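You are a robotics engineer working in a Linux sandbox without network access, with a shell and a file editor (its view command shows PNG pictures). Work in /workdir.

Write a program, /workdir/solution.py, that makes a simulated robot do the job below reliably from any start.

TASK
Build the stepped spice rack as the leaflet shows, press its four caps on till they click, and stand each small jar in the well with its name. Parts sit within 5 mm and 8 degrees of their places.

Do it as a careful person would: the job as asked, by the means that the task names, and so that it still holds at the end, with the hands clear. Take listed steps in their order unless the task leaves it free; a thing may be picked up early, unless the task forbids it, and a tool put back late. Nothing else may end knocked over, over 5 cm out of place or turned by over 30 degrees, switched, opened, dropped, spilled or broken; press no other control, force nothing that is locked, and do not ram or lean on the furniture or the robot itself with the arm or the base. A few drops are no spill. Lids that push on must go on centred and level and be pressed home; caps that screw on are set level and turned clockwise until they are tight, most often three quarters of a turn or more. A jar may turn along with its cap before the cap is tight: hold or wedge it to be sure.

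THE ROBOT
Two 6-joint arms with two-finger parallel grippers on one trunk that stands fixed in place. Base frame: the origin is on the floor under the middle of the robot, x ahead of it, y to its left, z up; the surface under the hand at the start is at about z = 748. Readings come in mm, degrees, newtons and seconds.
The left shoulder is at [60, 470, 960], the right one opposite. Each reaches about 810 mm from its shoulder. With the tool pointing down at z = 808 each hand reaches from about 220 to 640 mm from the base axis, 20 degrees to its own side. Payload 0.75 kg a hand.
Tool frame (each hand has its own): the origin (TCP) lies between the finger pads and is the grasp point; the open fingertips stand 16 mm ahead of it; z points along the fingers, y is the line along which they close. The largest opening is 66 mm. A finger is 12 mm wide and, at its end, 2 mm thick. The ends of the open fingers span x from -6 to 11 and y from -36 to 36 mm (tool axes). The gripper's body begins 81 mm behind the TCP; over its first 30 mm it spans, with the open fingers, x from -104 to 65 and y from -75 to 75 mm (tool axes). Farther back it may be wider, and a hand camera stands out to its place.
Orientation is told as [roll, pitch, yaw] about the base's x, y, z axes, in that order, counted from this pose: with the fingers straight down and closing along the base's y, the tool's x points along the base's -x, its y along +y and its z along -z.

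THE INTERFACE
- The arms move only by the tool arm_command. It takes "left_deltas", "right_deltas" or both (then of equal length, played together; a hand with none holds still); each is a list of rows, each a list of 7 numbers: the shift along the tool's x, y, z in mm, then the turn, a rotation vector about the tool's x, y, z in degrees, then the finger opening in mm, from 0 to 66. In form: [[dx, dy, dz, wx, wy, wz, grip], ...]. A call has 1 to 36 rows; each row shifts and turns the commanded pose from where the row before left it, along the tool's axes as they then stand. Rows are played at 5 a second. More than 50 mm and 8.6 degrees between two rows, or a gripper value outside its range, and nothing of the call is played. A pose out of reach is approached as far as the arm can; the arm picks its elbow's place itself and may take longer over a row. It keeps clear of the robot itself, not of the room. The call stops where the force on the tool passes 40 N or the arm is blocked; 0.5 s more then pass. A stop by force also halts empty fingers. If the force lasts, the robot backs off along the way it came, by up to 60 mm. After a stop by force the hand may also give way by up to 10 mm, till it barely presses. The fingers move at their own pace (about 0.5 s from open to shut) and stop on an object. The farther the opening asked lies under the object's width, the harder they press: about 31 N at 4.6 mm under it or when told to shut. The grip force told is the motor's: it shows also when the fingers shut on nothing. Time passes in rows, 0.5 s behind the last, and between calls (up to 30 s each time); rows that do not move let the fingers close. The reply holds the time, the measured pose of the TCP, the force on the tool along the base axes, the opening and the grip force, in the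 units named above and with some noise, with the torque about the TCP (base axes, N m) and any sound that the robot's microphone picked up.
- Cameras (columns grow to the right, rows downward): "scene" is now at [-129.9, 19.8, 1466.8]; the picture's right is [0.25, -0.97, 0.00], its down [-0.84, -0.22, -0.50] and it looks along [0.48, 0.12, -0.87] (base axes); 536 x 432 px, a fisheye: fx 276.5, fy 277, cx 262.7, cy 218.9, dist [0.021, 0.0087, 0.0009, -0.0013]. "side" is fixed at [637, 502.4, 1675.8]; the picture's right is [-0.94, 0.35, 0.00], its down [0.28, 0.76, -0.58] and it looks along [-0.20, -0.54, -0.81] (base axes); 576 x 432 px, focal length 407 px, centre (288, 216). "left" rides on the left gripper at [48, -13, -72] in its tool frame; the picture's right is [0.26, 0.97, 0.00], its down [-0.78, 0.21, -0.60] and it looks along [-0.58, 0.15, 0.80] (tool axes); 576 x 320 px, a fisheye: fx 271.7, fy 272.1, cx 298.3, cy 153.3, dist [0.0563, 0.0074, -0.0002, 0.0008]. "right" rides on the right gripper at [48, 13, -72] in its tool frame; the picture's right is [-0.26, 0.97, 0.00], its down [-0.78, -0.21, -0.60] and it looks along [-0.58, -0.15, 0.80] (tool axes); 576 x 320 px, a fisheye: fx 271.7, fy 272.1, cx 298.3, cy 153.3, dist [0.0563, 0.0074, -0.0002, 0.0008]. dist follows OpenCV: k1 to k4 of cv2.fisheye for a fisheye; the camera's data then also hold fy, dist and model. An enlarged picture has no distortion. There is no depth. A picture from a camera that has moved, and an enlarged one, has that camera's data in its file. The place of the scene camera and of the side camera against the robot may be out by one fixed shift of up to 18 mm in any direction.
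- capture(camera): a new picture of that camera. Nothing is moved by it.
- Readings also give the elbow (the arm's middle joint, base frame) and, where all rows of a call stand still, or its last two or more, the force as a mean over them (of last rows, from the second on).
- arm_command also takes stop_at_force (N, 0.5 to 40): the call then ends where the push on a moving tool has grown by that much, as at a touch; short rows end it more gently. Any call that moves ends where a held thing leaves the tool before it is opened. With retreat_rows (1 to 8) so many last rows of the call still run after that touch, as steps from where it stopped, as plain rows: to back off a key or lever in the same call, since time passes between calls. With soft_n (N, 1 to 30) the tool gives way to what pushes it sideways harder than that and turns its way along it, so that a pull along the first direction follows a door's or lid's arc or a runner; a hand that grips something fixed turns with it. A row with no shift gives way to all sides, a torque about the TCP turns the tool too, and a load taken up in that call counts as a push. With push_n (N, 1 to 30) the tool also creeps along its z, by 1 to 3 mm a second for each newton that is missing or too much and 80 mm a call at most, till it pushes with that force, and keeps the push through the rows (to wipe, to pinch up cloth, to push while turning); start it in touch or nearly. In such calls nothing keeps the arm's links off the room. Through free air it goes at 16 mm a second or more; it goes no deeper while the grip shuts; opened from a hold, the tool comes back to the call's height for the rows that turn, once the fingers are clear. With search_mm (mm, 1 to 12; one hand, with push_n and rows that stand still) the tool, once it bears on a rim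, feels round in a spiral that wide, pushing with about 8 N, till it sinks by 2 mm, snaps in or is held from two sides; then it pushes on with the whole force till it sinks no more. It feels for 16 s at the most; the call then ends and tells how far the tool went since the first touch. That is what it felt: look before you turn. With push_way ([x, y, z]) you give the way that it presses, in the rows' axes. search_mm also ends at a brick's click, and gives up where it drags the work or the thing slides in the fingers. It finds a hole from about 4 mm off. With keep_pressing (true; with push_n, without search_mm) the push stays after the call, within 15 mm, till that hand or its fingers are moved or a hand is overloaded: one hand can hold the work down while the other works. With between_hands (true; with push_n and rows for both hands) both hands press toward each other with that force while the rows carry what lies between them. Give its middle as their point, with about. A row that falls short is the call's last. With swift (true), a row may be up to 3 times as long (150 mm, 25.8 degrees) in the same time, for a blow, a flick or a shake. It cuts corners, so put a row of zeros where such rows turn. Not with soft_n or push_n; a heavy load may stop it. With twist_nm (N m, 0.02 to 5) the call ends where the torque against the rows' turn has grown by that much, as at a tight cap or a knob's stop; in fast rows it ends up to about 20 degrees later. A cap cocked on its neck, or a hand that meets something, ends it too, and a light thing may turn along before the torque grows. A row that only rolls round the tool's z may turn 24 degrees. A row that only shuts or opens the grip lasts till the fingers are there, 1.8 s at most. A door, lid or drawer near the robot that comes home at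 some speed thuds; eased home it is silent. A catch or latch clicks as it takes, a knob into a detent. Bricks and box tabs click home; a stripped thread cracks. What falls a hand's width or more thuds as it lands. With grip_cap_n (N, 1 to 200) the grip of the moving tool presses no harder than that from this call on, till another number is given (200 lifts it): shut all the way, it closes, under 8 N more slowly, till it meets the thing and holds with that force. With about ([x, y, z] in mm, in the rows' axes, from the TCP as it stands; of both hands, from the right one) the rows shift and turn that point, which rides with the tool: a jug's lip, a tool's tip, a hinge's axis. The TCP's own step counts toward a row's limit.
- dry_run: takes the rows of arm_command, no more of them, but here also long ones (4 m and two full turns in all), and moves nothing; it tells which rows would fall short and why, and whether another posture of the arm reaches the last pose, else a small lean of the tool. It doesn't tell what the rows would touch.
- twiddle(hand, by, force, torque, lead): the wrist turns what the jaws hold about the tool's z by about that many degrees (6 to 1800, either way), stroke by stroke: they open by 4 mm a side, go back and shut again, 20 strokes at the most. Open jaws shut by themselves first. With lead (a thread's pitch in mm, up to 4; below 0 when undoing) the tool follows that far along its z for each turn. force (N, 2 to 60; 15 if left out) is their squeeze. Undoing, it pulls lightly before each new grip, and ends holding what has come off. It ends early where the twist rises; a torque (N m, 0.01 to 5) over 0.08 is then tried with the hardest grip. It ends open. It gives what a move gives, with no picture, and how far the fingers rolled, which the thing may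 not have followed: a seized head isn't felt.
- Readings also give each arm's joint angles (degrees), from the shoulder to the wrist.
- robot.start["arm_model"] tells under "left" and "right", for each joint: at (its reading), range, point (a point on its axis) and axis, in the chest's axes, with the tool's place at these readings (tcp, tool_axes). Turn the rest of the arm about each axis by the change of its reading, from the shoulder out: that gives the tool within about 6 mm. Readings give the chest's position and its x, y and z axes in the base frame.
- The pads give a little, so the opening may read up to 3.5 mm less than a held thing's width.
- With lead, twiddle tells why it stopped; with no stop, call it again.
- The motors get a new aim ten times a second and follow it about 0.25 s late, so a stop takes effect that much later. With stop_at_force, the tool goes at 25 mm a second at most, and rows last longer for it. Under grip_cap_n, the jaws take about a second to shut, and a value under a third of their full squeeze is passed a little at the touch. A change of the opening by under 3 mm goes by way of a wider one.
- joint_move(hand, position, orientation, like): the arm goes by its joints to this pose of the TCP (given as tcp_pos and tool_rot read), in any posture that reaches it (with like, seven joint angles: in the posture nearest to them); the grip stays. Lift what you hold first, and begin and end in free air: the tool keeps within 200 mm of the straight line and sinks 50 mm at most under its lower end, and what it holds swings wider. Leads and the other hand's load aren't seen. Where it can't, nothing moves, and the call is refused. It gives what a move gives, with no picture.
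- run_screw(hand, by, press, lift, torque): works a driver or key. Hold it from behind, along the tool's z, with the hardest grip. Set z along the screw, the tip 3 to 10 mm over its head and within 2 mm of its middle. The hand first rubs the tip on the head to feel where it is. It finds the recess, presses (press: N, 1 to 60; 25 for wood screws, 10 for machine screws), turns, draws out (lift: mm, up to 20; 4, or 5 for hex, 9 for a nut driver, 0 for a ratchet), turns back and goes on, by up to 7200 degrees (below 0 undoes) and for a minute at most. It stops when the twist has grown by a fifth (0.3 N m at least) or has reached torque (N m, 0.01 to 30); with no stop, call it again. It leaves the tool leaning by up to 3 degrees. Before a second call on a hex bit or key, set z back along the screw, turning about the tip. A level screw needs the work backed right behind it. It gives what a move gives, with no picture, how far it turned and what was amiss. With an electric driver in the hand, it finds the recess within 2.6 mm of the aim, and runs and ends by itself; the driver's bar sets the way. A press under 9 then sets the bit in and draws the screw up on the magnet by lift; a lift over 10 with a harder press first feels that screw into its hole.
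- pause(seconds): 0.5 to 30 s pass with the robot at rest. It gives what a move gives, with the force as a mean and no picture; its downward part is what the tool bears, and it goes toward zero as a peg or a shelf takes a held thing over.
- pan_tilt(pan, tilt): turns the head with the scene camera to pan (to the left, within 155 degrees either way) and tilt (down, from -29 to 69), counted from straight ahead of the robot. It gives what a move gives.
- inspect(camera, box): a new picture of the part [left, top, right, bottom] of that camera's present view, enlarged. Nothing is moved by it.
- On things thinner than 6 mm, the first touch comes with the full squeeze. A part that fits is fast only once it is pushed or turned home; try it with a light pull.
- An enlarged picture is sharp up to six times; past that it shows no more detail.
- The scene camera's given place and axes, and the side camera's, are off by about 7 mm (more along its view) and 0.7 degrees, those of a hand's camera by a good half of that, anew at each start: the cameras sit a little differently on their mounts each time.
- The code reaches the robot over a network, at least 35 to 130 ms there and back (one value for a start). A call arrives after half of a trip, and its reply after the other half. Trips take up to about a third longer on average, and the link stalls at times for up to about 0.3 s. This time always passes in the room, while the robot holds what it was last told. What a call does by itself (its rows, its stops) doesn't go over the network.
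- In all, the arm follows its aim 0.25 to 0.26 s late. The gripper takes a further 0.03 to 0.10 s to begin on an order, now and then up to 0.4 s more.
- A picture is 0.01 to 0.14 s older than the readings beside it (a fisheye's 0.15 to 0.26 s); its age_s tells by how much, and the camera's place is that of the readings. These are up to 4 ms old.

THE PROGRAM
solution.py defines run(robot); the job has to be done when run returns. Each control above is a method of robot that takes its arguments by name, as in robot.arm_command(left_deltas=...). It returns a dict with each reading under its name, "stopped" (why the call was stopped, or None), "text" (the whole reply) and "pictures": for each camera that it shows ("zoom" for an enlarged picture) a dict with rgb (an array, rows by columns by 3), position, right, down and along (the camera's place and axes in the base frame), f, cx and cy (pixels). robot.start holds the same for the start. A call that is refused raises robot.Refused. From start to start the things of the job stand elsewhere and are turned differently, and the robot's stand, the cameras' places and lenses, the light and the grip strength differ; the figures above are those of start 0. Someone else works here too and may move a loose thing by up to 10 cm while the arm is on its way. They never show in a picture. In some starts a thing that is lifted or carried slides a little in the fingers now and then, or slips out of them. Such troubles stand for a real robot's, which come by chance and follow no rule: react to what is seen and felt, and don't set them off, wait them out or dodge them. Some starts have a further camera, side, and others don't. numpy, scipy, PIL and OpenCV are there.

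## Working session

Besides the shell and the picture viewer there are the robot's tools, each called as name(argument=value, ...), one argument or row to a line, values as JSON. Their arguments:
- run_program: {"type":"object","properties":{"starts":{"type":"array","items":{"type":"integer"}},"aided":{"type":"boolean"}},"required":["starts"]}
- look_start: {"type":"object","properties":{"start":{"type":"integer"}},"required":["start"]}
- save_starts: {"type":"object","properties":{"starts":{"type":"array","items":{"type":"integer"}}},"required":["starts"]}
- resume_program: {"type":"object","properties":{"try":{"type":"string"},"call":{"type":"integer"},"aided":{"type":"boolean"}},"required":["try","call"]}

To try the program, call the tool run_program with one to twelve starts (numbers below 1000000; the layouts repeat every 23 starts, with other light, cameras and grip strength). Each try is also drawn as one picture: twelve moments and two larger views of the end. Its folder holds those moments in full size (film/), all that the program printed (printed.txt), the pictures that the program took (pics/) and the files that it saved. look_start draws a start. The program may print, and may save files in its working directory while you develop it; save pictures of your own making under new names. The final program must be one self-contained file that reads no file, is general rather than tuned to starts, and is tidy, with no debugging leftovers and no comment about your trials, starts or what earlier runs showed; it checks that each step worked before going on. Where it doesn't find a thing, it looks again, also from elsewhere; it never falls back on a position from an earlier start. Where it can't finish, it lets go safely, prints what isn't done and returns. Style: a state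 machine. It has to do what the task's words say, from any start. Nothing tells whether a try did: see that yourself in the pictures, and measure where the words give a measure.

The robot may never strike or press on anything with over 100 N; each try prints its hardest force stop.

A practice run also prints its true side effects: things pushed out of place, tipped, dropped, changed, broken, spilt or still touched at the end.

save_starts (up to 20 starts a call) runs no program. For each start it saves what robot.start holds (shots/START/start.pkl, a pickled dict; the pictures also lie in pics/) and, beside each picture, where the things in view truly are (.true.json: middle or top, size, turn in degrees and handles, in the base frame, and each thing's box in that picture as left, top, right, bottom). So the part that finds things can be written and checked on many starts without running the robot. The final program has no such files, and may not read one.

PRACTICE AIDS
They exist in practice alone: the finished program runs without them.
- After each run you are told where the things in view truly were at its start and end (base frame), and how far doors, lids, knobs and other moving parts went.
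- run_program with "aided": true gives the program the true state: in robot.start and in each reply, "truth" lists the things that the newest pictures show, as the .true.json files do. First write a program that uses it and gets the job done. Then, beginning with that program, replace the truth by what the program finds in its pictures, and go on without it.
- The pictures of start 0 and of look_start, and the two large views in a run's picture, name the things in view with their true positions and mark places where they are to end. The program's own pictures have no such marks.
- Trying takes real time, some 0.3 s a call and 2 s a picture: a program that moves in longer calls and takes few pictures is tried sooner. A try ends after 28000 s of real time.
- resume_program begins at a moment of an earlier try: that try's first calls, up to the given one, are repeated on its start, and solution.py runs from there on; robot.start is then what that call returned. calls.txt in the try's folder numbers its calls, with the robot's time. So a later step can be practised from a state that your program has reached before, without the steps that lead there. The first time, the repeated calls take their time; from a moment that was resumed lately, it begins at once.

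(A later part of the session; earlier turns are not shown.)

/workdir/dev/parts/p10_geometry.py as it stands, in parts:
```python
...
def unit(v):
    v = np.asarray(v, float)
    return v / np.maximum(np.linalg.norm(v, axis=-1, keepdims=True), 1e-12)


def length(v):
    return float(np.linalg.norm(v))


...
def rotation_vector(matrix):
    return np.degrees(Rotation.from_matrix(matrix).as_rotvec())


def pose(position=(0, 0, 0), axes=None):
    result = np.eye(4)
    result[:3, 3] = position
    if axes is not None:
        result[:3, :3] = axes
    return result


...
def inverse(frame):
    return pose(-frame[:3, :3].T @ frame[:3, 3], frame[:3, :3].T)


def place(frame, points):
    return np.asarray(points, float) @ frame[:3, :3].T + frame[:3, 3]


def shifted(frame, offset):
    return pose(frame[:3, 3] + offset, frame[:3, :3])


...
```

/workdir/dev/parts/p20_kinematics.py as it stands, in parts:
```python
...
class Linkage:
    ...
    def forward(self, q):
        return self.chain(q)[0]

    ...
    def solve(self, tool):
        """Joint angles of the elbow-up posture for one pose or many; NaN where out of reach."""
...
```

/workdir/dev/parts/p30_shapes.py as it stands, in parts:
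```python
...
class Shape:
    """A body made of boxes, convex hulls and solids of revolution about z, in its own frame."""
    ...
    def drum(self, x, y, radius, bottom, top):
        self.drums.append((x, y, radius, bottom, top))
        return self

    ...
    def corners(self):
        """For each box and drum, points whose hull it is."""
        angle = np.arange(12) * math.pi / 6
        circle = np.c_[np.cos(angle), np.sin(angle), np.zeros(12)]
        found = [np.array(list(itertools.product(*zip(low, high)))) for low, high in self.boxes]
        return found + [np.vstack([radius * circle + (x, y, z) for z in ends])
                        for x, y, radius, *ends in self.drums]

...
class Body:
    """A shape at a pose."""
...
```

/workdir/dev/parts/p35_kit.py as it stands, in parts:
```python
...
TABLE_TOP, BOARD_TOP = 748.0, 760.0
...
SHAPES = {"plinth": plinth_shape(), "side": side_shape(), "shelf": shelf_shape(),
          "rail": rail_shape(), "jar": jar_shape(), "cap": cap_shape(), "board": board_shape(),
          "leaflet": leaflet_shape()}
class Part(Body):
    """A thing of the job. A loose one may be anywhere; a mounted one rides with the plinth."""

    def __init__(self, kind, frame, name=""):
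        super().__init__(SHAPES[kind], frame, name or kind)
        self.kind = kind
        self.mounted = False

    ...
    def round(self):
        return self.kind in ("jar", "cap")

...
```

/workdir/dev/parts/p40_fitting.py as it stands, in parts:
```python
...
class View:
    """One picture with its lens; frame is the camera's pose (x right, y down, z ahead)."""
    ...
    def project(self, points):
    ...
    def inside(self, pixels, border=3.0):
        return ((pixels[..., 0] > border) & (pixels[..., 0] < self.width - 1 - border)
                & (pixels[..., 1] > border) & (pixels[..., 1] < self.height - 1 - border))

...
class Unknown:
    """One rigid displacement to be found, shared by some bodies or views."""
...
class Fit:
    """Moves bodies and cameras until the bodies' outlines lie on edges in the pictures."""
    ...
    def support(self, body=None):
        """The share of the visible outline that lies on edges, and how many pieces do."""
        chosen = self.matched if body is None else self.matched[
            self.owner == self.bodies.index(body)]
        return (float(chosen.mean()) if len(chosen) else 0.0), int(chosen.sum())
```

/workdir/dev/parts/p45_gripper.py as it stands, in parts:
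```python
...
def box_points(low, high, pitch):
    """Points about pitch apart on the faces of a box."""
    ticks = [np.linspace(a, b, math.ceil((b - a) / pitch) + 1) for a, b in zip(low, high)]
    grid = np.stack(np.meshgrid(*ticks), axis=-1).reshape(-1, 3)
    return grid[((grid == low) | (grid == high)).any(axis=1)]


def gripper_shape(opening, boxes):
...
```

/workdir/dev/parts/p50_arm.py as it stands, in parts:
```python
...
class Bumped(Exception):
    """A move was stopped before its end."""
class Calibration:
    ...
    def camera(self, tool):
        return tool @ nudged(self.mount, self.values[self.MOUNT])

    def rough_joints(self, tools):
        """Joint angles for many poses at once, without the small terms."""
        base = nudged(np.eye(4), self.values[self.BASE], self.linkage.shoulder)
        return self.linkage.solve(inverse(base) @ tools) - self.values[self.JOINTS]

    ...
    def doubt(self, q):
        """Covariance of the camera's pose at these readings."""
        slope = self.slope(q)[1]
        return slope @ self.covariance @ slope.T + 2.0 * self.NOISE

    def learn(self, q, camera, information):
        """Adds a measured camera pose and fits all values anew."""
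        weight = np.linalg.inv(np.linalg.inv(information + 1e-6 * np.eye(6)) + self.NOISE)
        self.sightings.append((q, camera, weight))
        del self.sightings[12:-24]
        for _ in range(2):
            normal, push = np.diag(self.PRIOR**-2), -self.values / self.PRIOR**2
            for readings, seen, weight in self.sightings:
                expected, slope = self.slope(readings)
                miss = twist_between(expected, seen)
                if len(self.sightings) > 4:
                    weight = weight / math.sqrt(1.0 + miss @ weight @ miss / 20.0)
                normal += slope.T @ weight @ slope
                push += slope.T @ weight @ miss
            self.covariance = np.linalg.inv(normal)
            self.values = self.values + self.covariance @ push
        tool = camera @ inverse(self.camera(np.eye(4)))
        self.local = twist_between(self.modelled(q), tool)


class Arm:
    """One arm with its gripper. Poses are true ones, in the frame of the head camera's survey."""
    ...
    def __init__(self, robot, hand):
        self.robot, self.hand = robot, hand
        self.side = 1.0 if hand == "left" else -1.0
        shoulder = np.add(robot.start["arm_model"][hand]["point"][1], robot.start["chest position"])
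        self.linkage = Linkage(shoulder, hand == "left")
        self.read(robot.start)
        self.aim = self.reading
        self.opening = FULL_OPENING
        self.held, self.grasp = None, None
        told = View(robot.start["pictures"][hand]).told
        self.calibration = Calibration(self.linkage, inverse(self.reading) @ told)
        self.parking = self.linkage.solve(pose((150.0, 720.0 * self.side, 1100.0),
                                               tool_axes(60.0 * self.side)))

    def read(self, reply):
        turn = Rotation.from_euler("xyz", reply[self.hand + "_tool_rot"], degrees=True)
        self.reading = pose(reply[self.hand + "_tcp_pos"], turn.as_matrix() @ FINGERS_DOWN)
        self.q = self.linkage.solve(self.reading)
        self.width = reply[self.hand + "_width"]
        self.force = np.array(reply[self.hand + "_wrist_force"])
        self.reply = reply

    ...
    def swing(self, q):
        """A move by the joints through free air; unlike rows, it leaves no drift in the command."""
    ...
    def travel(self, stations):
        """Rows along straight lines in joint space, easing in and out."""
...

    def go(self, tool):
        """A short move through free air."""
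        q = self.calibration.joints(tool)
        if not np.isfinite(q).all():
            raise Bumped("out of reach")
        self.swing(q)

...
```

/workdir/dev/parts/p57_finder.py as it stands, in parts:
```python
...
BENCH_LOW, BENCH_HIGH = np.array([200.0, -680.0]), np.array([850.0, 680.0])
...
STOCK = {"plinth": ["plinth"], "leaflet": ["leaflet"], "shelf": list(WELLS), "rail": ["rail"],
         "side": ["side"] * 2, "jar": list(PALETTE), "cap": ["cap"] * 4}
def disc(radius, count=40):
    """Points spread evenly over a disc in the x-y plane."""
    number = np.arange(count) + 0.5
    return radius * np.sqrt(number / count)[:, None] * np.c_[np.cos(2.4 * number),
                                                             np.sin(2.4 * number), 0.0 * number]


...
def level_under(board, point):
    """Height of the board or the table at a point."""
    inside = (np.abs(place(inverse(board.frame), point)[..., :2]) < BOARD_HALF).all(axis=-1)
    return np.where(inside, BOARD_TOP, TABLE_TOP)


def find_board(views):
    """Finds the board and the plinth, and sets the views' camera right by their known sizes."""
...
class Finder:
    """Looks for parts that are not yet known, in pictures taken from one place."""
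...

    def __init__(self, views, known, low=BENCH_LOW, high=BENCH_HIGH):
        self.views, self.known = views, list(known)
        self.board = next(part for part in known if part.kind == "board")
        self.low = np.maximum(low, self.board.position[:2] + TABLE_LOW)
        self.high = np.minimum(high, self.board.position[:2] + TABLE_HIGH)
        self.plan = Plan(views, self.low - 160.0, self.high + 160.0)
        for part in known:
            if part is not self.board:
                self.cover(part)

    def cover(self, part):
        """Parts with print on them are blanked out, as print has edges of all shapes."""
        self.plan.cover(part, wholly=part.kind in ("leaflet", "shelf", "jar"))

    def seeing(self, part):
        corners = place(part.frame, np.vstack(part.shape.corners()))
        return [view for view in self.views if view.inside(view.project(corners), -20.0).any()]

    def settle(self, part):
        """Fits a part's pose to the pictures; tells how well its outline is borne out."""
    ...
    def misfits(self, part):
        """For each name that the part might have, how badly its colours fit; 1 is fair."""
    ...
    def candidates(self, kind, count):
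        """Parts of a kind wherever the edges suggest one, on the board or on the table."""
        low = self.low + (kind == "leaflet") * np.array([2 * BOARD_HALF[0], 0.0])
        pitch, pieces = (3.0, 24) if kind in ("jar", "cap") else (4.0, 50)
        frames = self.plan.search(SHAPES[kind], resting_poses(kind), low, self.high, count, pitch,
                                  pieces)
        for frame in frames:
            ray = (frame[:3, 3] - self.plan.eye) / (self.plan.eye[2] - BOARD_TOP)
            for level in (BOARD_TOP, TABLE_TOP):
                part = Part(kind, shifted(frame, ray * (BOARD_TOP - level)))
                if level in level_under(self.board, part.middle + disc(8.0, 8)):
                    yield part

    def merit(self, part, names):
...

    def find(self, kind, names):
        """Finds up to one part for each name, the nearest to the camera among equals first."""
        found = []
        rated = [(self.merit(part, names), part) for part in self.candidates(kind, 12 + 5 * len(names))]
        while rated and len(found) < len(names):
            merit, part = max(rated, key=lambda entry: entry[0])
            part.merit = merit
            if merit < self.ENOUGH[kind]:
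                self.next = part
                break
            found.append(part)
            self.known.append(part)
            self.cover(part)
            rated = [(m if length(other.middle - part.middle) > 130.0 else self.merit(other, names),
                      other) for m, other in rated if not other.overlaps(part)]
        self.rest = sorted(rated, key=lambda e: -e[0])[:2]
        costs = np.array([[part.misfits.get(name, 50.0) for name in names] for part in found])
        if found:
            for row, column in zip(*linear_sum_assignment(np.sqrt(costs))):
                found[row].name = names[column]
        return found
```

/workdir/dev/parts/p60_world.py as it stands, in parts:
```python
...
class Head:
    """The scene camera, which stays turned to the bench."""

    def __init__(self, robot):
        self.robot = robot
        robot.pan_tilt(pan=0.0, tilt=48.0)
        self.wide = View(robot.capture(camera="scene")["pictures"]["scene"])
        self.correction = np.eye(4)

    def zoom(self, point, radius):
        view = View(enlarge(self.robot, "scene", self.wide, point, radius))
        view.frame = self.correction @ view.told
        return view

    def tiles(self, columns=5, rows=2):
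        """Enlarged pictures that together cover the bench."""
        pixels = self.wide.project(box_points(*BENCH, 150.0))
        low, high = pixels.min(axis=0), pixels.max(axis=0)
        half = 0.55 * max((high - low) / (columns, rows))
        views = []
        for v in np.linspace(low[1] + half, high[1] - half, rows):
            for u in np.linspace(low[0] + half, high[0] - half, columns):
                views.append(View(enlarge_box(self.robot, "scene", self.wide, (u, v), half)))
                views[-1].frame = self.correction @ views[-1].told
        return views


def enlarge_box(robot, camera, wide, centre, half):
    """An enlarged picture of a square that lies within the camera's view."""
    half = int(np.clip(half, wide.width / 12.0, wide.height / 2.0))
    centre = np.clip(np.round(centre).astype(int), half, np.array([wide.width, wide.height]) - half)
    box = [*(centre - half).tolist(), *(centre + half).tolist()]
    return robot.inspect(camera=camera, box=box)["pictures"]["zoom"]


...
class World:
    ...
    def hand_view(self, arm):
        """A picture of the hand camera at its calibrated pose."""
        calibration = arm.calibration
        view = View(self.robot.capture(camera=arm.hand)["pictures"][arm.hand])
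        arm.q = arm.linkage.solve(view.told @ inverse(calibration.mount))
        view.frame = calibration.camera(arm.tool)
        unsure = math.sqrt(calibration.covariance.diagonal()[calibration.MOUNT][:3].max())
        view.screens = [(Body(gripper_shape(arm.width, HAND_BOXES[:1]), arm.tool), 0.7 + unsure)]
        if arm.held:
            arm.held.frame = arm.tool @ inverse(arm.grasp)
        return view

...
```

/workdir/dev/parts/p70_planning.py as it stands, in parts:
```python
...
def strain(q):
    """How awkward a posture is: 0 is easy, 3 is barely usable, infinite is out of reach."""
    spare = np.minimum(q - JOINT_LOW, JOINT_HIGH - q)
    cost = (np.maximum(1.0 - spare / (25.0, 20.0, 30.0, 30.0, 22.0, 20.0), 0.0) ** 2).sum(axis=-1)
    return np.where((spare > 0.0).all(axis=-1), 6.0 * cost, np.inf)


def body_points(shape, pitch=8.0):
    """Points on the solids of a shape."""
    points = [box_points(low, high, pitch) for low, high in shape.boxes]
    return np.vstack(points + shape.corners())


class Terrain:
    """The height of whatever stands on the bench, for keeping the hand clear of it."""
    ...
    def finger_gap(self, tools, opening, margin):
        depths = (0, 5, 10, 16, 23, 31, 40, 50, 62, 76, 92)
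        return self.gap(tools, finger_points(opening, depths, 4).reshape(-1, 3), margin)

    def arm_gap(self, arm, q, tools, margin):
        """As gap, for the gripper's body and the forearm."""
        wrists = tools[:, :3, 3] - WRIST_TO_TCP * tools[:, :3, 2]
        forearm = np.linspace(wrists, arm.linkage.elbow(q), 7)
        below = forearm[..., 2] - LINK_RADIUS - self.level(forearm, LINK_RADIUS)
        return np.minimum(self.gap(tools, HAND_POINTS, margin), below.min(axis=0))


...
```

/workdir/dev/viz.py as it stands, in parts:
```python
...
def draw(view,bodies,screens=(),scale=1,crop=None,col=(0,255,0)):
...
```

```bash
cd /workdir/dev; python3 - <<'E'
p='parts/p40_fitting.py'; s=open(p).read()
s=s.replace("        self.covariance = np.linalg.inv(normal)\n","        self.slope, self.covariance = slope, np.linalg.inv(normal)\n")
s=s.replace('''        return (float(chosen.mean()) if len(chosen) else 0.0), int(chosen.sum())
''','''        return (float(chosen.mean()) if len(chosen) else 0.0), int(chosen.sum())

    def weakest(self, unknown):
        """The support among those pieces that tell most about the least supported displacement."""
        if not self.matched.any():
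            return 0.0
        slope = self.slope[:, self.slots[self.unknowns.index(unknown)]]
        told, borne = slope.T @ slope, slope[self.matched].T @ slope[self.matched]
        prior = np.eye(len(told))
        return float(np.linalg.eigvals(np.linalg.solve(told + prior, borne + prior)).real.min())

    def evidence(self):
        """Ranks rival fits of the same pictures."""
        return self.matched.sum() - 0.5 * len(self.matched) - 0.2 * self.state @ self.state
''')
open(p,'w').write(s)

p='parts/p57_finder.py'; s=open(p).read()
s=s.replace('''    def __init__(self, views, known, low=BENCH_LOW, high=BENCH_HIGH):
        self.views, self.known = views, list(known)
''','''    def __init__(self, views, known, witnesses=(), low=BENCH_LOW, high=BENCH_HIGH):
        self.views = list(views) + [view for view in witnesses if view not in views]
        self.known = list(known)
''')
s=s.replace('''        return [view for view in self.views if view.inside(view.project(corners), -20.0).any()]
''','''        return [view for view in self.views if view.inside(view.project(corners), -20.0).any()
                and length(part.middle - view.position) < 2.0 * view.focal[0]]
''')
s=s.replace('''        for frame in frames:
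            ray = (frame[:3, 3] - self.plan.eye) / (self.plan.eye[2] - BOARD_TOP)
            for level in (BOARD_TOP, TABLE_TOP):
                part = Part(kind, shifted(frame, ray * (BOARD_TOP - level)))
                if level in level_under(self.board, part.middle + disc(8.0, 8)):
                    yield part
''','''        return [part for frame in frames for part in self.levels(kind, frame)]

    def levels(self, kind, frame):
        """The parts, on the board or on the table, that look like one at this pose."""
        lowest = place(frame, np.vstack(SHAPES[kind].corners()))[:, 2].min()
        ray = (frame[:3, 3] - self.plan.eye) / (self.plan.eye[2] - frame[2, 3])
        for level in (BOARD_TOP, TABLE_TOP):
            rise = level - (lowest if kind != "shelf" else frame[2, 3])
            part = Part(kind, shifted(frame, -rise * ray))
            if level in level_under(self.board, part.middle + disc(8.0, 8)):
                yield part
''')
old=s[s.index("    def find(self"):]
new='''    def choose(self, candidates, names):
        """Takes the best candidates that agree with each other, up to one for each name."""
        found, rated = [], [(self.merit(part, names), part) for part in candidates]
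        while rated and len(found) < len(names):
            merit, part = max(rated, key=lambda entry: entry[0])
            part.merit = merit  # DEV
            if merit < self.ENOUGH[part.kind]:
                break
            found.append(part)
            self.known.append(part)
            self.cover(part)
            rated = [(self.merit(other, names) if length(other.middle - part.middle) < 130.0
                      else merit, other) for merit, other in rated
                     if merit > 0.0 and other is not part]
        self.rest = sorted(rated, key=lambda e: -e[0])[:2]  # DEV
        if found:
            costs = [[part.misfits.get(name, 50.0) for name in names] for part in found]
            for row, column in zip(*linear_sum_assignment(np.sqrt(costs))):
                found[row].name = names[column]
        return found

    def find(self, kind, names):
        return self.choose(self.candidates(kind, 12 + 5 * len(names)), names)
'''
s=s.replace(old,new)
open(p,'w').write(s)
E
git -C /workdir status >/dev/null 2>&1 || (cd /workdir; git init -q . 2>/dev/null; printf 'runs\nshots\ndata\nv\nstart0\n*.pkl\n__pycache__\n' > .gitignore)
rm parts/p60_world.py
cat > parts/p75_world.py <<'E'
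# ----------------------------------------------------------------------------------------------
# What is known of the bench, kept up to date by looking
# ----------------------------------------------------------------------------------------------

class Head:
    """The scene camera, which stays turned to the bench."""

    def __init__(self, robot):
        self.robot = robot
        robot.pan_tilt(pan=0.0, tilt=48.0)
        self.wide = View(robot.capture(camera="scene")["pictures"]["scene"])
        self.correction = np.eye(4)

    def enlarged(self, centre, half):
        """An enlarged picture of a square that lies within the camera's view."""
        size = np.array([self.wide.width, self.wide.height])
        half = int(np.clip(half, size[0] / 12.0, size[1] / 2.0))
        centre = np.clip(np.round(centre).astype(int), half, size - half)
        box = [*(centre - half).tolist(), *(centre + half).tolist()]
        view = View(self.robot.inspect(camera="scene", box=box)["pictures"]["zoom"])
        view.frame = self.correction @ view.told
        return view

    def zoom(self, point, radius):
        half = radius * self.wide.focal[0] / length(point - self.wide.position)
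        return self.enlarged(self.wide.project(point), half)

    def tiles(self, columns=5, rows=2):
        """Enlarged pictures that together cover the bench."""
        pixels = self.wide.project(box_points((*BENCH_LOW + 30.0, TABLE_TOP),
                                              (*BENCH_HIGH - 20.0, TABLE_TOP + 80.0), 150.0))
        low, high = pixels.min(axis=0), pixels.max(axis=0)
        half = 0.55 * max((high - low) / (columns, rows))
        return [self.enlarged((u, v), half) for v in np.linspace(low[1] + half, high[1] - half, rows)
                for u in np.linspace(low[0] + half, high[0] - half, columns)]

    def correct(self, view):
        self.correction = view.frame @ inverse(view.told)
        self.wide.frame = self.correction @ self.wide.told


class World:
    """The arms, the cameras and the parts whose places are known."""

    PICTURE_DELAY = 0.5

    def __init__(self, robot):
        self.robot = robot
        self.arms = [Arm(robot, hand) for hand in HANDS]
        self.head = None
        self.parts = []
        stand = Shape().box((-300, -650, 0), (185, 650, 835))
        for arm in self.arms:
            stand.drum(*arm.linkage.shoulder[:2], 110.0, 835, 1020)
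        self.stand = Part("robot", np.eye(4), shape=stand)

    def one(self, kind):
        return next(part for part in self.parts if part.kind == kind)

    def rack(self):
        return [part for part in self.parts if part.mounted]

    def obstacles(self, *left_out):
        return [part for part in self.parts if part not in left_out] + [self.stand]

    def missing(self, kind):
        """The names of the parts of a kind whose places are not known."""
        names = list(STOCK[kind])
        for part in self.parts:
            if part.kind == kind:
                names.remove(part.name)
        return names

    # Pictures

    def screened(self, views):
        screens = [screen for arm in self.arms for screen in arm.screens()]
        for view in views:
            view.screens = screens
        return views

    def hand_view(self, arm):
        """A picture of the hand camera at its calibrated pose."""
        time.sleep(self.PICTURE_DELAY)
        calibration = arm.calibration
        reply = self.robot.capture(camera=arm.hand)
        view = View(reply["pictures"][arm.hand])
        view.reply = reply  # DEV
        arm.q = arm.linkage.solve(view.told @ inverse(calibration.mount))
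        view.frame = calibration.camera(arm.tool)
        unsure = math.sqrt(calibration.covariance.diagonal()[calibration.MOUNT][:3].max())
        view.screens = [(Body(gripper_shape(arm.width, HAND_BOXES[:1]), arm.tool), 0.7 + unsure)]
        if arm.held:
            arm.held.frame = arm.load
        return view

    def look(self, arm, doubts=(), head=None, rivals=None):
        """Measures the hand camera's pose together with those of some parts.

        doubts pairs groups of parts with the spread of their pose; head is a point and a radius
        for a picture of the head camera; rivals is a part and other poses that it may be in.
        Returns the fit, or None if the pictures do not bear the scene out.
        """
        view = self.hand_view(arm)
        views = [view] + (self.screened([self.head.zoom(*head)]) if head else [])
        prior = arm.calibration.doubt(arm.q)
        held = [arm.held] if arm.held else []
        near = [part for part in self.parts if part.kind != "leaflet"
                and (length(part.middle - view.position) < 520.0 or part.kind == "board")]
        near += [part for group, _ in doubts for part in group if part not in near]
        before = {thing: thing.frame for thing in views + near}
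        suspect, frames = rivals or (None, [])
        best = None
        for frame in [None, *frames]:
            restore(before)
            if frame is not None:
                suspect.frame = frame
            unknowns = [Unknown([view] + held, np.linalg.cholesky(prior))]
            unknowns += [Unknown(list(group), scatter, group[0].middle) for group, scatter in doubts]
            fit = Fit(views, near, unknowns).run(6000 if np.trace(prior[:3, :3]) > 25.0 else 800)
            fit.frames = {thing: thing.frame for thing in before}
            if best is None or fit.evidence() > best.evidence() + 1.0:
                best = fit
            if all(fit.weakest(u) > 0.7 for u in unknowns if u.members == [suspect]):
                break
        restore(best.frames)
        share, count = best.support()
        self.shown(best)  # DEV
        if share < 0.5 or count < 25:
            restore(before)
            return None
        arm.calibration.learn(arm.q, view.frame, np.linalg.inv(best.unknowns[0].covariance)
                              - np.linalg.inv(prior))
        best.doubted = [u.members[0] for u in best.unknowns[1:] if len(u.members) == 1
                        and not best.bears_out(u)]
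        restore({part: before[part] for part in best.doubted})
        if held and arm.held not in best.doubted:
            arm.grasp = inverse(arm.held.frame) @ arm.tool
        return best

    def shown(self, fit):  # DEV
        pass  # DEV

    # Moving about

    def clearance(self, arm, terrain, path, margin):
        """The least height of the hand and its load over the things near a path of postures."""
        tools = np.array([arm.calibration.tool(q) for q in path])
        gaps = [terrain.finger_gap(tools, arm.width, margin), terrain.arm_gap(arm, path, tools, margin)]
        if arm.held:
            points = place(inverse(arm.grasp), body_points(arm.held.shape, 14.0))
            gaps.append(terrain.gap(tools, points, margin))
        return np.min(gaps)

    def transit(self, arm, goal):
        """Takes the hand to a posture: up as far as needed, across, and down."""
        for other in self.arms:
            if other is not arm and np.abs(other.q - other.parking).max() > 8.0:
                self.transit(other, other.parking)
        terrain = Terrain(self.obstacles(arm.held))
        rises = (0.0, 25.0, 50.0, 80.0, 115.0, 155.0, 200.0, 260.0)
        ends = [[arm.lifted(q, rise) for rise in rises] for q in (arm.q, goal)]
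        best = None
        for up, down in sorted(itertools.product(range(len(rises)), repeat=2), key=sum):
            start, end = ends[0][up], ends[1][down]
            if np.isfinite(start + end).all() and np.isfinite([*ends[0][:up], *ends[1][:down]]).all():
                path = np.linspace(start, end, math.ceil(np.abs(end - start).max() / 3.0) + 2)
                room = self.clearance(arm, terrain, path, 22.0)
                if best is None or room > best[0]:
                    best = room, ends[0][1:up + 1] + ends[1][down::-1]
                if room > 18.0:
                    break
        log("   transit room %.0f" % best[0], len(best[1]))
        if best[0] < 0.0:
            raise Bumped("no free way")
        arm.travel(best[1])

    def viewpoints(self, arm, spot, distance=260.0):
        """Easy postures, clear of everything, from which the hand camera looks at a spot."""
        mount = arm.calibration.mount
        tools = np.array([pose(spot, axes) @ pose(-mount[:3, 3] - distance * mount[:3, 2])
                          for axes in (tool_axes(heading, tilt) for heading in range(-180, 180, 30)
                                       for tilt in (-30, -10, 10, 30))])
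        q = arm.calibration.rough_joints(tools)
        easy = strain(q) < 1.5
        q, tools, terrain = q[easy], tools[easy], Terrain(self.obstacles(arm.held))
        if not len(q):
            return []
        room = np.minimum(terrain.finger_gap(tools, FULL_OPENING, 40.0),
                          terrain.arm_gap(arm, q, tools, 40.0))
        return list(q[(room > 30.0) & (tools[:, 2, 3] > BOARD_TOP + 130.0)])

    # Finding things

    def survey(self):
        """Parks the arms and finds the board and all that the head camera can see on it."""
        for arm in self.arms:
            arm.swing(arm.parking)
        self.head = Head(self.robot)
        views = self.screened(self.head.tiles())
        board = find_board(views)
        if board is None:
            return None
        self.head.correct(views[0])
        self.parts = [board]
        self.discover(views)
        return views

    def discover(self, views, witnesses=(), low=BENCH_LOW, high=BENCH_HIGH):
        """Searches pictures from one place for the parts that are missing."""
        kinds = [kind for kind in STOCK if self.missing(kind)]
        if kinds:
            finder = Finder(views, self.parts, witnesses, low, high)
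            for kind in kinds:
                self.parts += finder.find(kind, self.missing(kind))

    def review(self, views, witnesses=()):
        """Tests the loose parts against pictures, and forgets those that are not borne out."""
        held = [arm.held for arm in self.arms]
        loose = [part for part in self.parts
                 if part.kind in HOVER and not part.mounted and part not in held]
        self.parts = [part for part in self.parts if part not in loose]
        finder = Finder(views, self.parts, witnesses)
        for kind in HOVER:
            candidates = [twin for part in loose if part.kind == kind
                          for twin in finder.levels(kind, part.frame)]
            self.parts += finder.choose(candidates, self.missing(kind))

    def calibrate(self, arm, spots):
        """Looks at each spot from the posture that teaches most about the arm."""
        views = []
        for spot in spots:
            options = self.viewpoints(arm, spot)
            if options:
                self.transit(arm, max(options, key=lambda q: np.linalg.slogdet(
                    arm.calibration.doubt(q))[1] - 0.006 * np.abs(q - arm.q).max()))
                fit = self.look(arm)
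                if fit:
                    views.append(fit.views[0])
        return views


def restore(frames):
    for thing, frame in frames.items():
        thing.frame = frame
E
python3 - <<'E'
p='/workdir/dev/parts/p40_fitting.py'; s=open(p).read()
s=s.replace('''    def evidence(self):''','''    def bears_out(self, unknown):
        share, count = self.support(unknown.members[0])
        return share > 0.5 and count >= 6 and self.weakest(unknown) > 0.2

    def evidence(self):''')
open(p,'w').write(s)
p='/workdir/dev/parts/p35_kit.py'; s=open(p).read()
s=s.replace('''name=""):
        super().__init__(SHAPES[kind], frame, name or kind)''','''name="", shape=None):
        super().__init__(shape or SHAPES[kind], frame, name or kind)''')
open(p,'w').write(s)
p='/workdir/dev/parts/p50_arm.py'; s=open(p).read()
s=s.replace('''    def go(self, tool):''','''    def lifted(self, q, rise):
        """The posture with the tool this much higher, drawn in where the reach would not do."""
        tool = self.linkage.forward(q)
        wrist = place(tool, -WRIST_TO_TCP * UP) - self.linkage.shoulder
        reach = max(length(wrist), 592.0)
        excess = length(wrist[:2]) - math.sqrt(max(reach**2 - (wrist[2] + rise) ** 2, 0.0))
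        return self.linkage.solve(shifted(tool, rise * UP - max(excess, 0.0) * unit(wrist * (1, 1, 0))))

    def go(self, tool):''')
open(p,'w').write(s)
E
cat > exp.py <<'E'
"""dev helpers for experiments"""
from viz import *
import lib,time,os
START=int(os.getcwd().split('start')[-1]) if 'start' in os.getcwd() else 0
if 'start' in os.getcwd(): LOGFILE[0]=open('log.txt','w')
def truth(r):
    t=r.get('truth') or []; return t['things'] if isinstance(t,dict) else t
N=[0]
def shown(self,fit):
    N[0]+=1; cv2.imwrite('fit%03d.jpg'%N[0],np.hstack([np.pad(i,((0,(536 if len(fit.views)>1 else len(i))-len(i)),(0,0),(0,0))) for i in [draw(v,fit.bodies) for v in fit.views]]))
    log('   look %d sup %.2f %d'%(N[0],*fit.support()),'cam',fit.unknowns[0].twist,*['| %s %.2f %d w%.2f %s'%(u.members[0].name,*fit.support(u.members[0]),fit.weakest(u),u.twist) for u in fit.unknowns[1:]])
World.shown=shown
def rel(A,B):
    D=inverse(A)@B; return np.r_[D[:3,3],rotation_vector(D[:3,:3])]
CUR=[None,0]
class Proxy:
    def __getattr__(s,k):
        if k.startswith('__'): raise AttributeError(k)
        v=getattr(CUR[0],k)
        if k in('start','Refused'): return v
        def f(*a,**kw):
            CUR[1]+=1; r=v(*a,**kw)
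            if r.get('stopped'): log('   STOP',k,r['stopped'])
            for line in r['text'].split('\n'):
                if 'sound' in line.lower() or 'heard' in line.lower(): log('   TEXT',line[:200])
            return r
        return f
def attach(robot): CUR[0]=robot; return Proxy()
def save(X,tag): pickle.dump((X,CUR[1],N[0]),open('ckpt_%s.pkl'%tag,'wb')); log('CHECKPOINT',tag,CUR[1])
def load(path):
    X,CUR[1],N[0]=pickle.load(open('/workdir/runs/'+path,'rb')); return X
def _gs(self):
    d=dict(self.__dict__); d.pop('tone',None); d.pop('reply',None); return d
def _ss(self,d):
    self.__dict__.update(d); self.tone=cv2.GaussianBlur(np.log(self.rgb.astype(np.float32)+24.0),(0,0),0.7)
View.__getstate__=_gs; View.__setstate__=_ss
E
cat raw.py | head -8; cat > ../solution.py <<'E'
import sys,os; sys.path.insert(0,'/workdir/dev')
os.environ['OMP_NUM_THREADS']='1'
from exp import *
def run(robot):
    robot=attach(robot); cv2.setNumThreads(1)
    W=World(robot); t0=time.process_time()
    tiles=W.survey(); log('survey',time.process_time()-t0,{k:W.missing(k) for k in STOCK if W.missing(k)})
    first=[(p.kind,p.frame,p.name) for p in W.parts]
    B=W.one('board'); views=[]
    for a in W.arms:
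        spots=[(30,60),(-60,130),(-30,290),(30,140),(-90,20),(0,400),(-80,200)] if a.side>0 else [(30,-60),(-60,-130),(-70,-290),(80,-300),(-90,-20),(-60,-450),(100,-450),(170,-300)]
        views+=W.calibrate(a,place(B.frame,[(x,y,0) for x,y in spots]))
        log(a.hand,a.calibration.values)
    log('cal',time.process_time()-t0)
    save((W,tiles,views),'cal')
E
```

```text
import sys,pickle,time; sys.path.insert(0,'/workdir/dev')
from lib import *
def rpy(R): return Rotation.from_matrix(R@FINGERS_DOWN).as_euler('xyz',degrees=True).tolist()
def read(r,h): return pose(r[h+'_tcp_pos'],Rotation.from_euler('xyz',r[h+'_tool_rot'],degrees=True).as_matrix()@FINGERS_DOWN)
LK={'left':Linkage([60,470,960],True),'right':Linkage([60,-470,960],False)}
class Raw:
    def __init__(s,robot): s.r=robot; s.cmd={}; s.log=[]; s.grip={'left':66,'right':66}; s.last=robot.start
    def rec(s,kind,h,r,**k):
```

run_program(
  starts=[0,4,6,13],
)

```text
start 0: the program ran to its end; ended at 134 s after 47 calls; force stops 0; side effects: none; picture: runs/022_start0/film.png
truly, at the start (base frame, mm): spice rack plinth middle [550.0, -60.0, 770.0], turned -90.0 degrees; stepped side middle [385.0, 30.0, 822.0], turned 180.0 degrees; stepped side middle [385.0, -150.0, 822.0], turned 180.0 degrees; small salt jar middle [710.0, -348.0, 783.0], turned -72.0 degrees; small paprika jar middle [345.0, -324.0, 795.0], turned -6.0 degrees; small dill jar middle [337.0, -137.0, 795.0], turned -169.0 degrees; small turmeric jar middle [550.0, -280.0, 795.0], turned -81.0 degrees; small pepper jar middle [681.0, -483.0, 783.0], turned -95.0 degrees; light jar shelf middle [490.0, 210.0, 767.0], turned 0.0 degrees; small cinnamon jar middle [598.0, -538.0, 768.0], turned -180.0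 degrees; small poppy jar middle [505.0, -534.0, 783.0], turned 42.0 degrees; small curry jar middle [472.0, -296.0, 795.0], turned -166.0 degrees; small sumac jar middle [326.0, -439.0, 795.0], turned 131.0 degrees; small rose jar middle [515.0, -393.0, 795.0], turned 163.0 degrees; dark jar shelf middle [537.0, 336.0, 767.0], turned -11.0 degrees; notched rail middle [490.0, 143.0, 770.0], turned 0.0 degrees
truly, at the end (base frame, mm): spice rack plinth middle [550.0, -60.0, 770.0], turned -90.0 degrees; stepped side middle [385.0, 30.0, 822.0], turned 180.0 degrees; stepped side middle [385.0, -150.0, 822.0], turned 180.0 degrees; small salt jar middle [710.0, -348.0, 783.0], turned -72.0 degrees; small paprika jar middle [345.0, -324.0, 795.0], turned -6.0 degrees; small dill jar middle [337.0, -137.0, 795.0], turned -169.0 degrees; small turmeric jar middle [550.0, -280.0, 795.0], turned -81.0 degrees; small pepper jar middle [681.0, -483.0, 783.0], turned -95.0 degrees; light jar shelf middle [490.0, 210.0, 767.0], turned 0.0 degrees; small cinnamon jar middle [598.0, -538.0, 768.0], turned -180.0 degrees; small poppy jar middle [505.0, -534.0, 783.0], turned 42.0 degrees; small curry jar middle [472.0, -296.0, 795.0], turned -166.0 degrees; small sumac jar middle [326.0, -439.0, 795.0], turned 131.0 degrees; small rose jar middle [515.0, -393.0, 795.0], turned 163.0 degrees; dark jar shelf middle [537.0, 336.0, 767.0], turned -11.0 degrees; notched rail middle [490.0, 143.0, 770.0], turned 0.0 degrees

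start 4: the program ran to its end; ended at 131 s after 45 calls; force stops 0; side effects: none; picture: runs/022_start4/film.png
truly, at the start (base frame, mm): spice rack plinth middle [500.0, 90.0, 770.0], turned -90.0 degrees; stepped side middle [335.0, 180.0, 822.0], turned -180.0 degrees; stepped side middle [335.0, 0.0, 822.0], turned -180.0 degrees; small salt jar middle [354.0, -260.0, 795.0], turned -175.0 degrees; small paprika jar middle [365.0, -188.0, 795.0], turned -171.0 degrees; small dill jar middle [446.0, -400.0, 768.0], turned 1.0 degrees; small turmeric jar middle [657.0, -243.0, 783.0], turned -159.0 degrees; small pepper jar middle [372.0, -48.0, 795.0], turned -90.0 degrees; light jar shelf middle [440.0, 360.0, 767.0], turned 0.0 degrees; small cinnamon jar middle [526.0, -272.0, 795.0], turned 155.0 degrees; small poppy jar middle [289.0, -78.0, 795.0], turned -144.0 degrees; small curry jar middle [498.0, -122.0, 795.0], turned -130.0 degrees; small sumac jar middle [298.0, -231.0, 795.0], turned 4.0 degrees; small rose jar middle [361.0, -394.0, 768.0], turned -1.0 degrees; dark jar shelf middle [477.0, 532.0, 765.0], turned 173.0 degrees; notched rail middle [440.0, 293.0, 770.0], turned 0.0 degrees
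truly, at the end (base frame, mm): spice rack plinth middle [500.0, 90.0, 770.0], turned -90.0 degrees; stepped side middle [335.0, 180.0, 822.0], turned -180.0 degrees; stepped side middle [335.0, 0.0, 822.0], turned -180.0 degrees; small salt jar middle [354.0, -260.0, 795.0], turned -175.0 degrees; small paprika jar middle [365.0, -188.0, 795.0], turned -171.0 degrees; small dill jar middle [446.0, -400.0, 768.0], turned 1.0 degrees; small turmeric jar middle [657.0, -243.0, 783.0], turned -159.0 degrees; small pepper jar middle [372.0, -48.0, 795.0], turned -90.0 degrees; light jar shelf middle [440.0, 360.0, 767.0], turned 0.0 degrees; small cinnamon jar middle [526.0, -272.0, 795.0], turned 155.0 degrees; small poppy jar middle [289.0, -78.0, 795.0], turned -144.0 degrees; small curry jar middle [498.0, -122.0, 795.0], turned -130.0 degrees; small sumac jar middle [298.0, -231.0, 795.0], turned 4.0 degrees; small rose jar middle [361.0, -394.0, 768.0], turned -1.0 degrees; dark jar shelf middle [477.0, 532.0, 765.0], turned 173.0 degrees; notched rail middle [440.0, 293.0, 770.0], turned 0.0 degrees

start 6: the program ran to its end; ended at 130 s after 46 calls; force stops 0; side effects: none; picture: runs/022_start6/film.png
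truly, at the start (base frame, mm): spice rack plinth middle [500.0, 90.0, 770.0], turned -90.0 degrees; stepped side middle [335.0, 180.0, 822.0], turned -180.0 degrees; stepped side middle [335.0, 0.0, 822.0], turned -180.0 degrees; small salt jar middle [278.0, -91.0, 795.0], turned 69.0 degrees; small paprika jar middle [348.0, -388.0, 768.0], turned 180.0 degrees; small dill jar middle [526.0, -109.0, 795.0], turned 169.0 degrees; small turmeric jar middle [433.0, -209.0, 795.0], turned -115.0 degrees; small pepper jar middle [277.0, 47.0, 795.0], turned -84.0 degrees; light jar shelf middle [440.0, 360.0, 767.0], turned 0.0 degrees; small cinnamon jar middle [535.0, -403.0, 768.0], turned -4.0 degrees; small poppy jar middle [678.0, -215.0, 768.0], turned -91.0 degrees; small curry jar middle [437.0, -384.0, 783.0], turned 68.0 degrees; small sumac jar middle [531.0, -198.0, 795.0], turned 129.0 degrees; small rose jar middle [646.0, -281.0, 783.0], turned -78.0 degrees; dark jar shelf middle [441.0, 497.0, 767.0], turned -3.0 degrees; notched rail middle [440.0, 293.0, 770.0], turned 0.0 degrees
truly, at the end (base frame, mm): spice rack plinth middle [500.0, 90.0, 770.0], turned -90.0 degrees; stepped side middle [335.0, 180.0, 822.0], turned -180.0 degrees; stepped side middle [335.0, 0.0, 822.0], turned -180.0 degrees; small salt jar middle [278.0, -91.0, 795.0], turned 69.0 degrees; small paprika jar middle [348.0, -388.0, 768.0], turned 180.0 degrees; small dill jar middle [526.0, -109.0, 795.0], turned 169.0 degrees; small turmeric jar middle [433.0, -209.0, 795.0], turned -115.0 degrees; small pepper jar middle [277.0, 47.0, 795.0], turned -84.0 degrees; light jar shelf middle [440.0, 360.0, 767.0], turned 0.0 degrees; small cinnamon jar middle [535.0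, -403.0, 768.0], turned -4.0 degrees; small poppy jar middle [678.0, -215.0, 768.0], turned -91.0 degrees; small curry jar middle [437.0, -384.0, 783.0], turned 68.0 degrees; small sumac jar middle [531.0, -198.0, 795.0], turned 129.0 degrees; small rose jar middle [646.0, -281.0, 783.0], turned -78.0 degrees; dark jar shelf middle [441.0, 497.0, 767.0], turned -3.0 degrees; notched rail middle [440.0, 293.0, 770.0], turned 0.0 degrees

start 13: the program ran to its end; ended at 139 s after 45 calls; force stops 0; side effects: none; picture: runs/022_start13/film.png
truly, at the start (base frame, mm): spice rack plinth middle [500.0, -10.0, 770.0], turned -90.0 degrees; stepped side middle [335.0, 80.0, 822.0], turned -180.0 degrees; stepped side middle [335.0, -100.0, 822.0], turned -180.0 degrees; small salt jar middle [504.0, -212.0, 795.0], turned -145.0 degrees; small paprika jar middle [507.0, -320.0, 795.0], turned 149.0 degrees; small dill jar middle [515.0, -503.0, 768.0], turned 1.0 degrees; small turmeric jar middle [398.0, -333.0, 795.0], turned 129.0 degrees; small pepper jar middle [354.0, -258.0, 795.0], turned -10.0 degrees; light jar shelf middle [440.0, 260.0, 767.0], turned 0.0 degrees; small cinnamon jar middle [520.0, -388.0, 795.0], turned 57.0 degrees; small poppy jar middle [585.0, -502.0, 768.0], turned -2.0 degrees; small curry jar middle [421.0, -414.0, 795.0], turned -173.0 degrees; small sumac jar middle [667.0, -342.0, 783.0], turned -36.0 degrees; small rose jar middle [665.0, -266.0, 783.0], turned -86.0 degrees; dark jar shelf middle [440.0, 350.0, 767.0], turned 0.0 degrees; notched rail middle [440.0, 193.0, 770.0], turned 0.0 degrees
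truly, at the end (base frame, mm): spice rack plinth middle [500.0, -10.0, 770.0], turned -90.0 degrees; stepped side middle [335.0, 80.0, 822.0], turned -180.0 degrees; stepped side middle [335.0, -100.0, 822.0], turned -180.0 degrees; small salt jar middle [504.0, -212.0, 795.0], turned -145.0 degrees; small paprika jar middle [507.0, -320.0, 795.0], turned 149.0 degrees; small dill jar middle [515.0, -503.0, 768.0], turned 1.0 degrees; small turmeric jar middle [398.0, -333.0, 795.0], turned 129.0 degrees; small pepper jar middle [354.0, -258.0, 795.0], turned -10.0 degrees; light jar shelf middle [440.0, 260.0, 767.0], turned 0.0 degrees; small cinnamon jar middle [520.0, -388.0, 795.0], turned 57.0 degrees; small poppy jar middle [585.0, -502.0, 768.0], turned -2.0 degrees; small curry jar middle [421.0, -414.0, 795.0], turned -173.0 degrees; small sumac jar middle [667.0, -342.0, 783.0], turned -36.0 degrees; small rose jar middle [665.0, -266.0, 783.0], turned -86.0 degrees; dark jar shelf middle [440.0, 350.0, 767.0], turned 0.0 degrees; notched rail middle [440.0, 193.0, 770.0], turned 0.0 degrees
```

```bash
cd /workdir; for s in 0 4 6 13; do echo == $s; grep -v transit runs/022_start$s/log.txt | cut -c1-200; done; grep transit runs/022_start0/log.txt | tr '\n' ';'
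```

```text
== 0
survey 64.89530955699999 {'jar': ['paprika'], 'cap': ['cap']}
   look 1 sup 0.40 76 cam [-3.76  7.98  2.29  0.98  0.33 -0.81]
   look 2 sup 0.00 0 cam [-15.2    4.03   4.87   1.06   0.28   0.23]
   look 3 sup 0.68 140 cam [-3.43  6.64  2.74  0.44  0.57  0.58]
   look 4 sup 0.50 203 cam [-9.8  -1.73 -1.37  0.29 -0.18  0.37]
   look 5 sup 0.81 196 cam [-7.55 -2.   -2.35  0.65  0.59 -0.15]
   look 6 sup 0.57 146 cam [-2.65 -3.7   3.67 -0.17 -0.56 -0.44]
   look 7 sup 0.49 120 cam [-0.35  0.72 -1.02 -0.96  0.5   0.08]
left [ 0.6   0.04 -0.63 -0.15  0.58  1.27 -5.41  8.86  1.46  0.4  -0.09 -0.1   0.    0.09  0.02  0.41  0.79  0.    3.3  -0.59 -7.44  0.25 -0.17 -0.05]
   look 8 sup 0.00 0 cam [-15.8    6.02  -1.41  -0.44   0.86   2.2 ]
   look 9 sup 0.00 0 cam [-14.27  -1.38  -2.16   0.65   0.82   1.29]
   look 10 sup 0.37 29 cam [-19.89  -2.14   3.97   0.26   0.05  -0.12]
   look 11 sup 0.48 118 cam [-10.82  -3.08 -10.51   1.78   1.96   0.91]
   look 12 sup 0.81 158 cam [-15.32   3.25  -4.08  -0.68   1.14   2.17]
   look 13 sup 0.81 74 cam [ 3.65 -5.   -0.15  0.18 -0.36  0.02]
   look 14 sup 0.85 133 cam [-3.47  1.04  2.55 -0.28 -0.62 -0.04]
   look 15 sup 0.76 145 cam [-0.44  0.   -0.71  0.27 -0.16 -0.01]
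right [ 0.63  1.   -0.26  0.61  0.78 -1.6  -7.97 -2.86 -2.33 -0.13 -0.23  0.11  0.   -0.07 -0.02 -0.5  -0.14 -0.   -2.    1.09 -1.1  -0.05 -0.26 -0.05]
cal 75.217767544
CHECKPOINT cal 47
== 4
survey 64.158860905 {'jar': ['pepper']}
   look 1 sup 0.74 186 cam [-18.61  -1.2  -14.09   1.82  -0.56  -0.12]
   look 2 sup 0.90 203 cam [-0.86 -6.43 -1.03 -0.3  -0.11  1.13]
   look 3 sup 0.90 191 cam [-2.83 -7.48  0.1   0.55  0.27 -0.09]
   look 4 sup 0.90 255 cam [-1.07  2.3  -0.22 -0.32 -0.19  0.1 ]
   look 5 sup 0.86 281 cam [-1.56 -1.38 -0.81  0.31 -0.22 -0.13]
   look 6 sup 0.94 165 cam [-0.8   0.01  0.7  -0.24  0.07 -0.03]
   look 7 sup 0.92 308 cam [-0.01 -0.53  0.79  0.07  0.15  0.12]
left [  0.75  -0.21   0.19  -1.59   0.32   0.9  -14.06  -2.42   0.5   -0.    -0.07  -0.13   0.     0.04   0.01   0.02   0.25   0.    -7.1    3.63   8.05   0.25  -0.07  -0.01]
   look 8 sup 0.45 70 cam [-12.07  10.41  -7.46  -0.64   1.61   1.31]
   look 9 sup 0.47 66 cam [-4.65 -6.79  5.   -0.49  3.39  0.36]
   look 10 sup 0.86 217 cam [-15.6   -4.89   1.81   0.88   4.31   0.39]
   look 11 sup 0.81 66 cam [ -1.03 -16.15  -4.8   -0.77  -0.33   0.27]
   look 12 sup 0.87 237 cam [ 3.49  0.8   2.58  0.04  0.02 -0.17]
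   look 13 sup 0.70 197 cam [-0.48  0.51  1.09 -0.29 -0.19  0.04]
   look 14 sup 0.87 94 cam [-0.24 -0.4   0.42  0.02 -0.14  0.06]
   look 15 sup 0.78 177 cam [ 0.75 -0.21 -0.02  0.07  0.08 -0.02]
right [ -0.87  -0.38  -0.01   2.53   1.85  -3.12 -15.74  -3.69   1.23   0.02   0.4   -0.15   0.    -0.    -0.02   0.35   0.11   0.    -3.94   0.03  -0.77   0.2   -0.41  -0.09]
cal 72.979677694
CHECKPOINT cal 45
== 6
survey 64.959766323 {}
   look 1 sup 0.39 92 cam [  3.49 -29.75  17.82   1.82  -0.46  -1.95]
   look 2 sup 0.81 184 cam [ 0.55  7.36 -9.87 -2.35 -1.04 -4.38]
   look 3 sup 0.91 233 cam [ 0.93  4.31 -3.77  0.04 -0.4   1.16]
   look 4 sup 0.78 203 cam [-4.05 -1.43  0.1   0.61  0.04  0.09]
   look 5 sup 0.87 233 cam [ 3.43 -0.85  0.24 -0.13  0.17 -0.25]
   look 6 sup 0.91 204 cam [-1.73 -1.63  1.06  0.59 -0.37  0.19]
   look 7 sup 0.87 308 cam [ 0.96  0.76 -0.5  -0.25 -0.1  -0.11]
left [ 0.48 -0.91 -0.23 -0.17  0.6  -4.11  5.84  7.   -4.27  0.1   0.48 -0.08  0.    0.02  0.04 -0.2   0.08 -0.   -5.5  -0.53  8.54  0.37 -0.06  0.18]
   look 8 sup 0.90 245 cam [-5.31 15.7  -2.13 -0.   -3.25  1.98]
   look 9 sup 0.78 276 cam [-2.74 -1.57 -1.14  0.55 -0.14 -0.1 ]
   look 10 sup 0.83 156 cam [-2.2  -0.95 -1.45  0.22  0.4   0.17]
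   look 11 sup 0.81 174 cam [-0.94 -1.61  1.79 -0.17 -0.14  0.2 ]
   look 12 sup 0.84 279 cam [-0.79  0.15 -1.17  0.06 -0.18 -0.2 ]
   look 13 sup 0.76 147 cam [ 0.34  0.41  1.9  -0.33  0.35 -0.01]
   look 14 sup 0.64 101 cam [ 0.71  1.13  0.68 -0.11 -0.32  0.2 ]
   look 15 sup 0.62 90 cam [ 0.75 -1.83 -0.4   0.23  0.17  0.17]
right [ 0.28  0.51  0.3  -1.82 -2.75 -1.   -6.5   7.55 -0.82 -0.33 -0.2   0.05  0.   -0.03 -0.04  0.1  -0.24 -0.   -0.47 -0.94  2.26  0.23  0.    0.05]
cal 76.900212706
CHECKPOINT cal 46
== 13
survey 71.028748608 {}
   look 1 sup 0.88 200 cam [-0.4  13.38 -6.58 -0.94  0.62  1.72]
   look 2 sup 0.90 209 cam [ 0.77  5.29  1.49 -0.99  0.22 -0.14]
   look 3 sup 0.92 268 cam [ 3.8   3.34 -2.23 -0.31 -0.13 -0.1 ]
   look 4 sup 0.88 263 cam [-0.52  0.82  0.57  0.14 -0.39  0.09]
   look 5 sup 0.86 235 cam [ 1.07 -0.68  0.42 -0.2   0.29  0.21]
   look 6 sup 0.97 192 cam [-2.84  2.18 -0.87 -0.07 -0.23 -0.28]
   look 7 sup 0.86 278 cam [ 0.2  -1.49  0.23  0.1   0.1   0.01]
left [-0.31  0.26 -0.62  1.    0.17  1.35 -0.72 14.64 -1.42 -0.28  0.29  0.05  0.   -0.   -0.03 -0.2  -0.21  0.   -2.33  1.3   4.17  0.37  0.13  0.01]
   look 8 sup 0.85 127 cam [-0.53 11.27  0.31  2.07  0.99  0.15]
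   look 9 sup 0.83 115 cam [ 6.49 -2.65 -0.92  0.72  0.05 -0.51]
   look 10 sup 0.77 217 cam [-3.22  3.26  1.97  0.04  0.03  0.06]
   look 11 sup 0.77 193 cam [-0.56 -0.96 -0.72  0.06 -0.13 -0.06]
   look 12 sup 0.80 178 cam [-1.78  0.44 -0.01  0.14 -0.35  0.03]
   look 13 sup 0.74 199 cam [ 0.85  0.17 -0.77 -0.33  0.39  0.21]
   look 14 sup 0.78 193 cam [-0.15 -0.58  0.2   0.13 -0.04 -0.11]
   look 15 sup 0.76 190 cam [ 0.49  0.46  0.   -0.07 -0.01  0.08]
right [-0.44  0.28 -0.16  2.29 -0.51 -0.43  0.89 10.79 -0.55  0.25  0.05 -0.08  0.   -0.01 -0.01 -0.08 -0.03 -0.   -2.08  2.32 -3.4  -0.    0.2  -0.04]
cal 78.13220204299999
CHECKPOINT cal 45
   transit room 86 1;   transit room 87 1;   transit room 115 1;   transit room 85 1;   transit room 44 1;   transit room 29 1;   transit room 96 1;   transit room 96 1;   transit room 73 1;   transit room 66 1;   transit room 64 1;   transit room 63 1;   transit room 63 1;   transit room 56 1;   transit room 78 1;   transit room 69 1;
```

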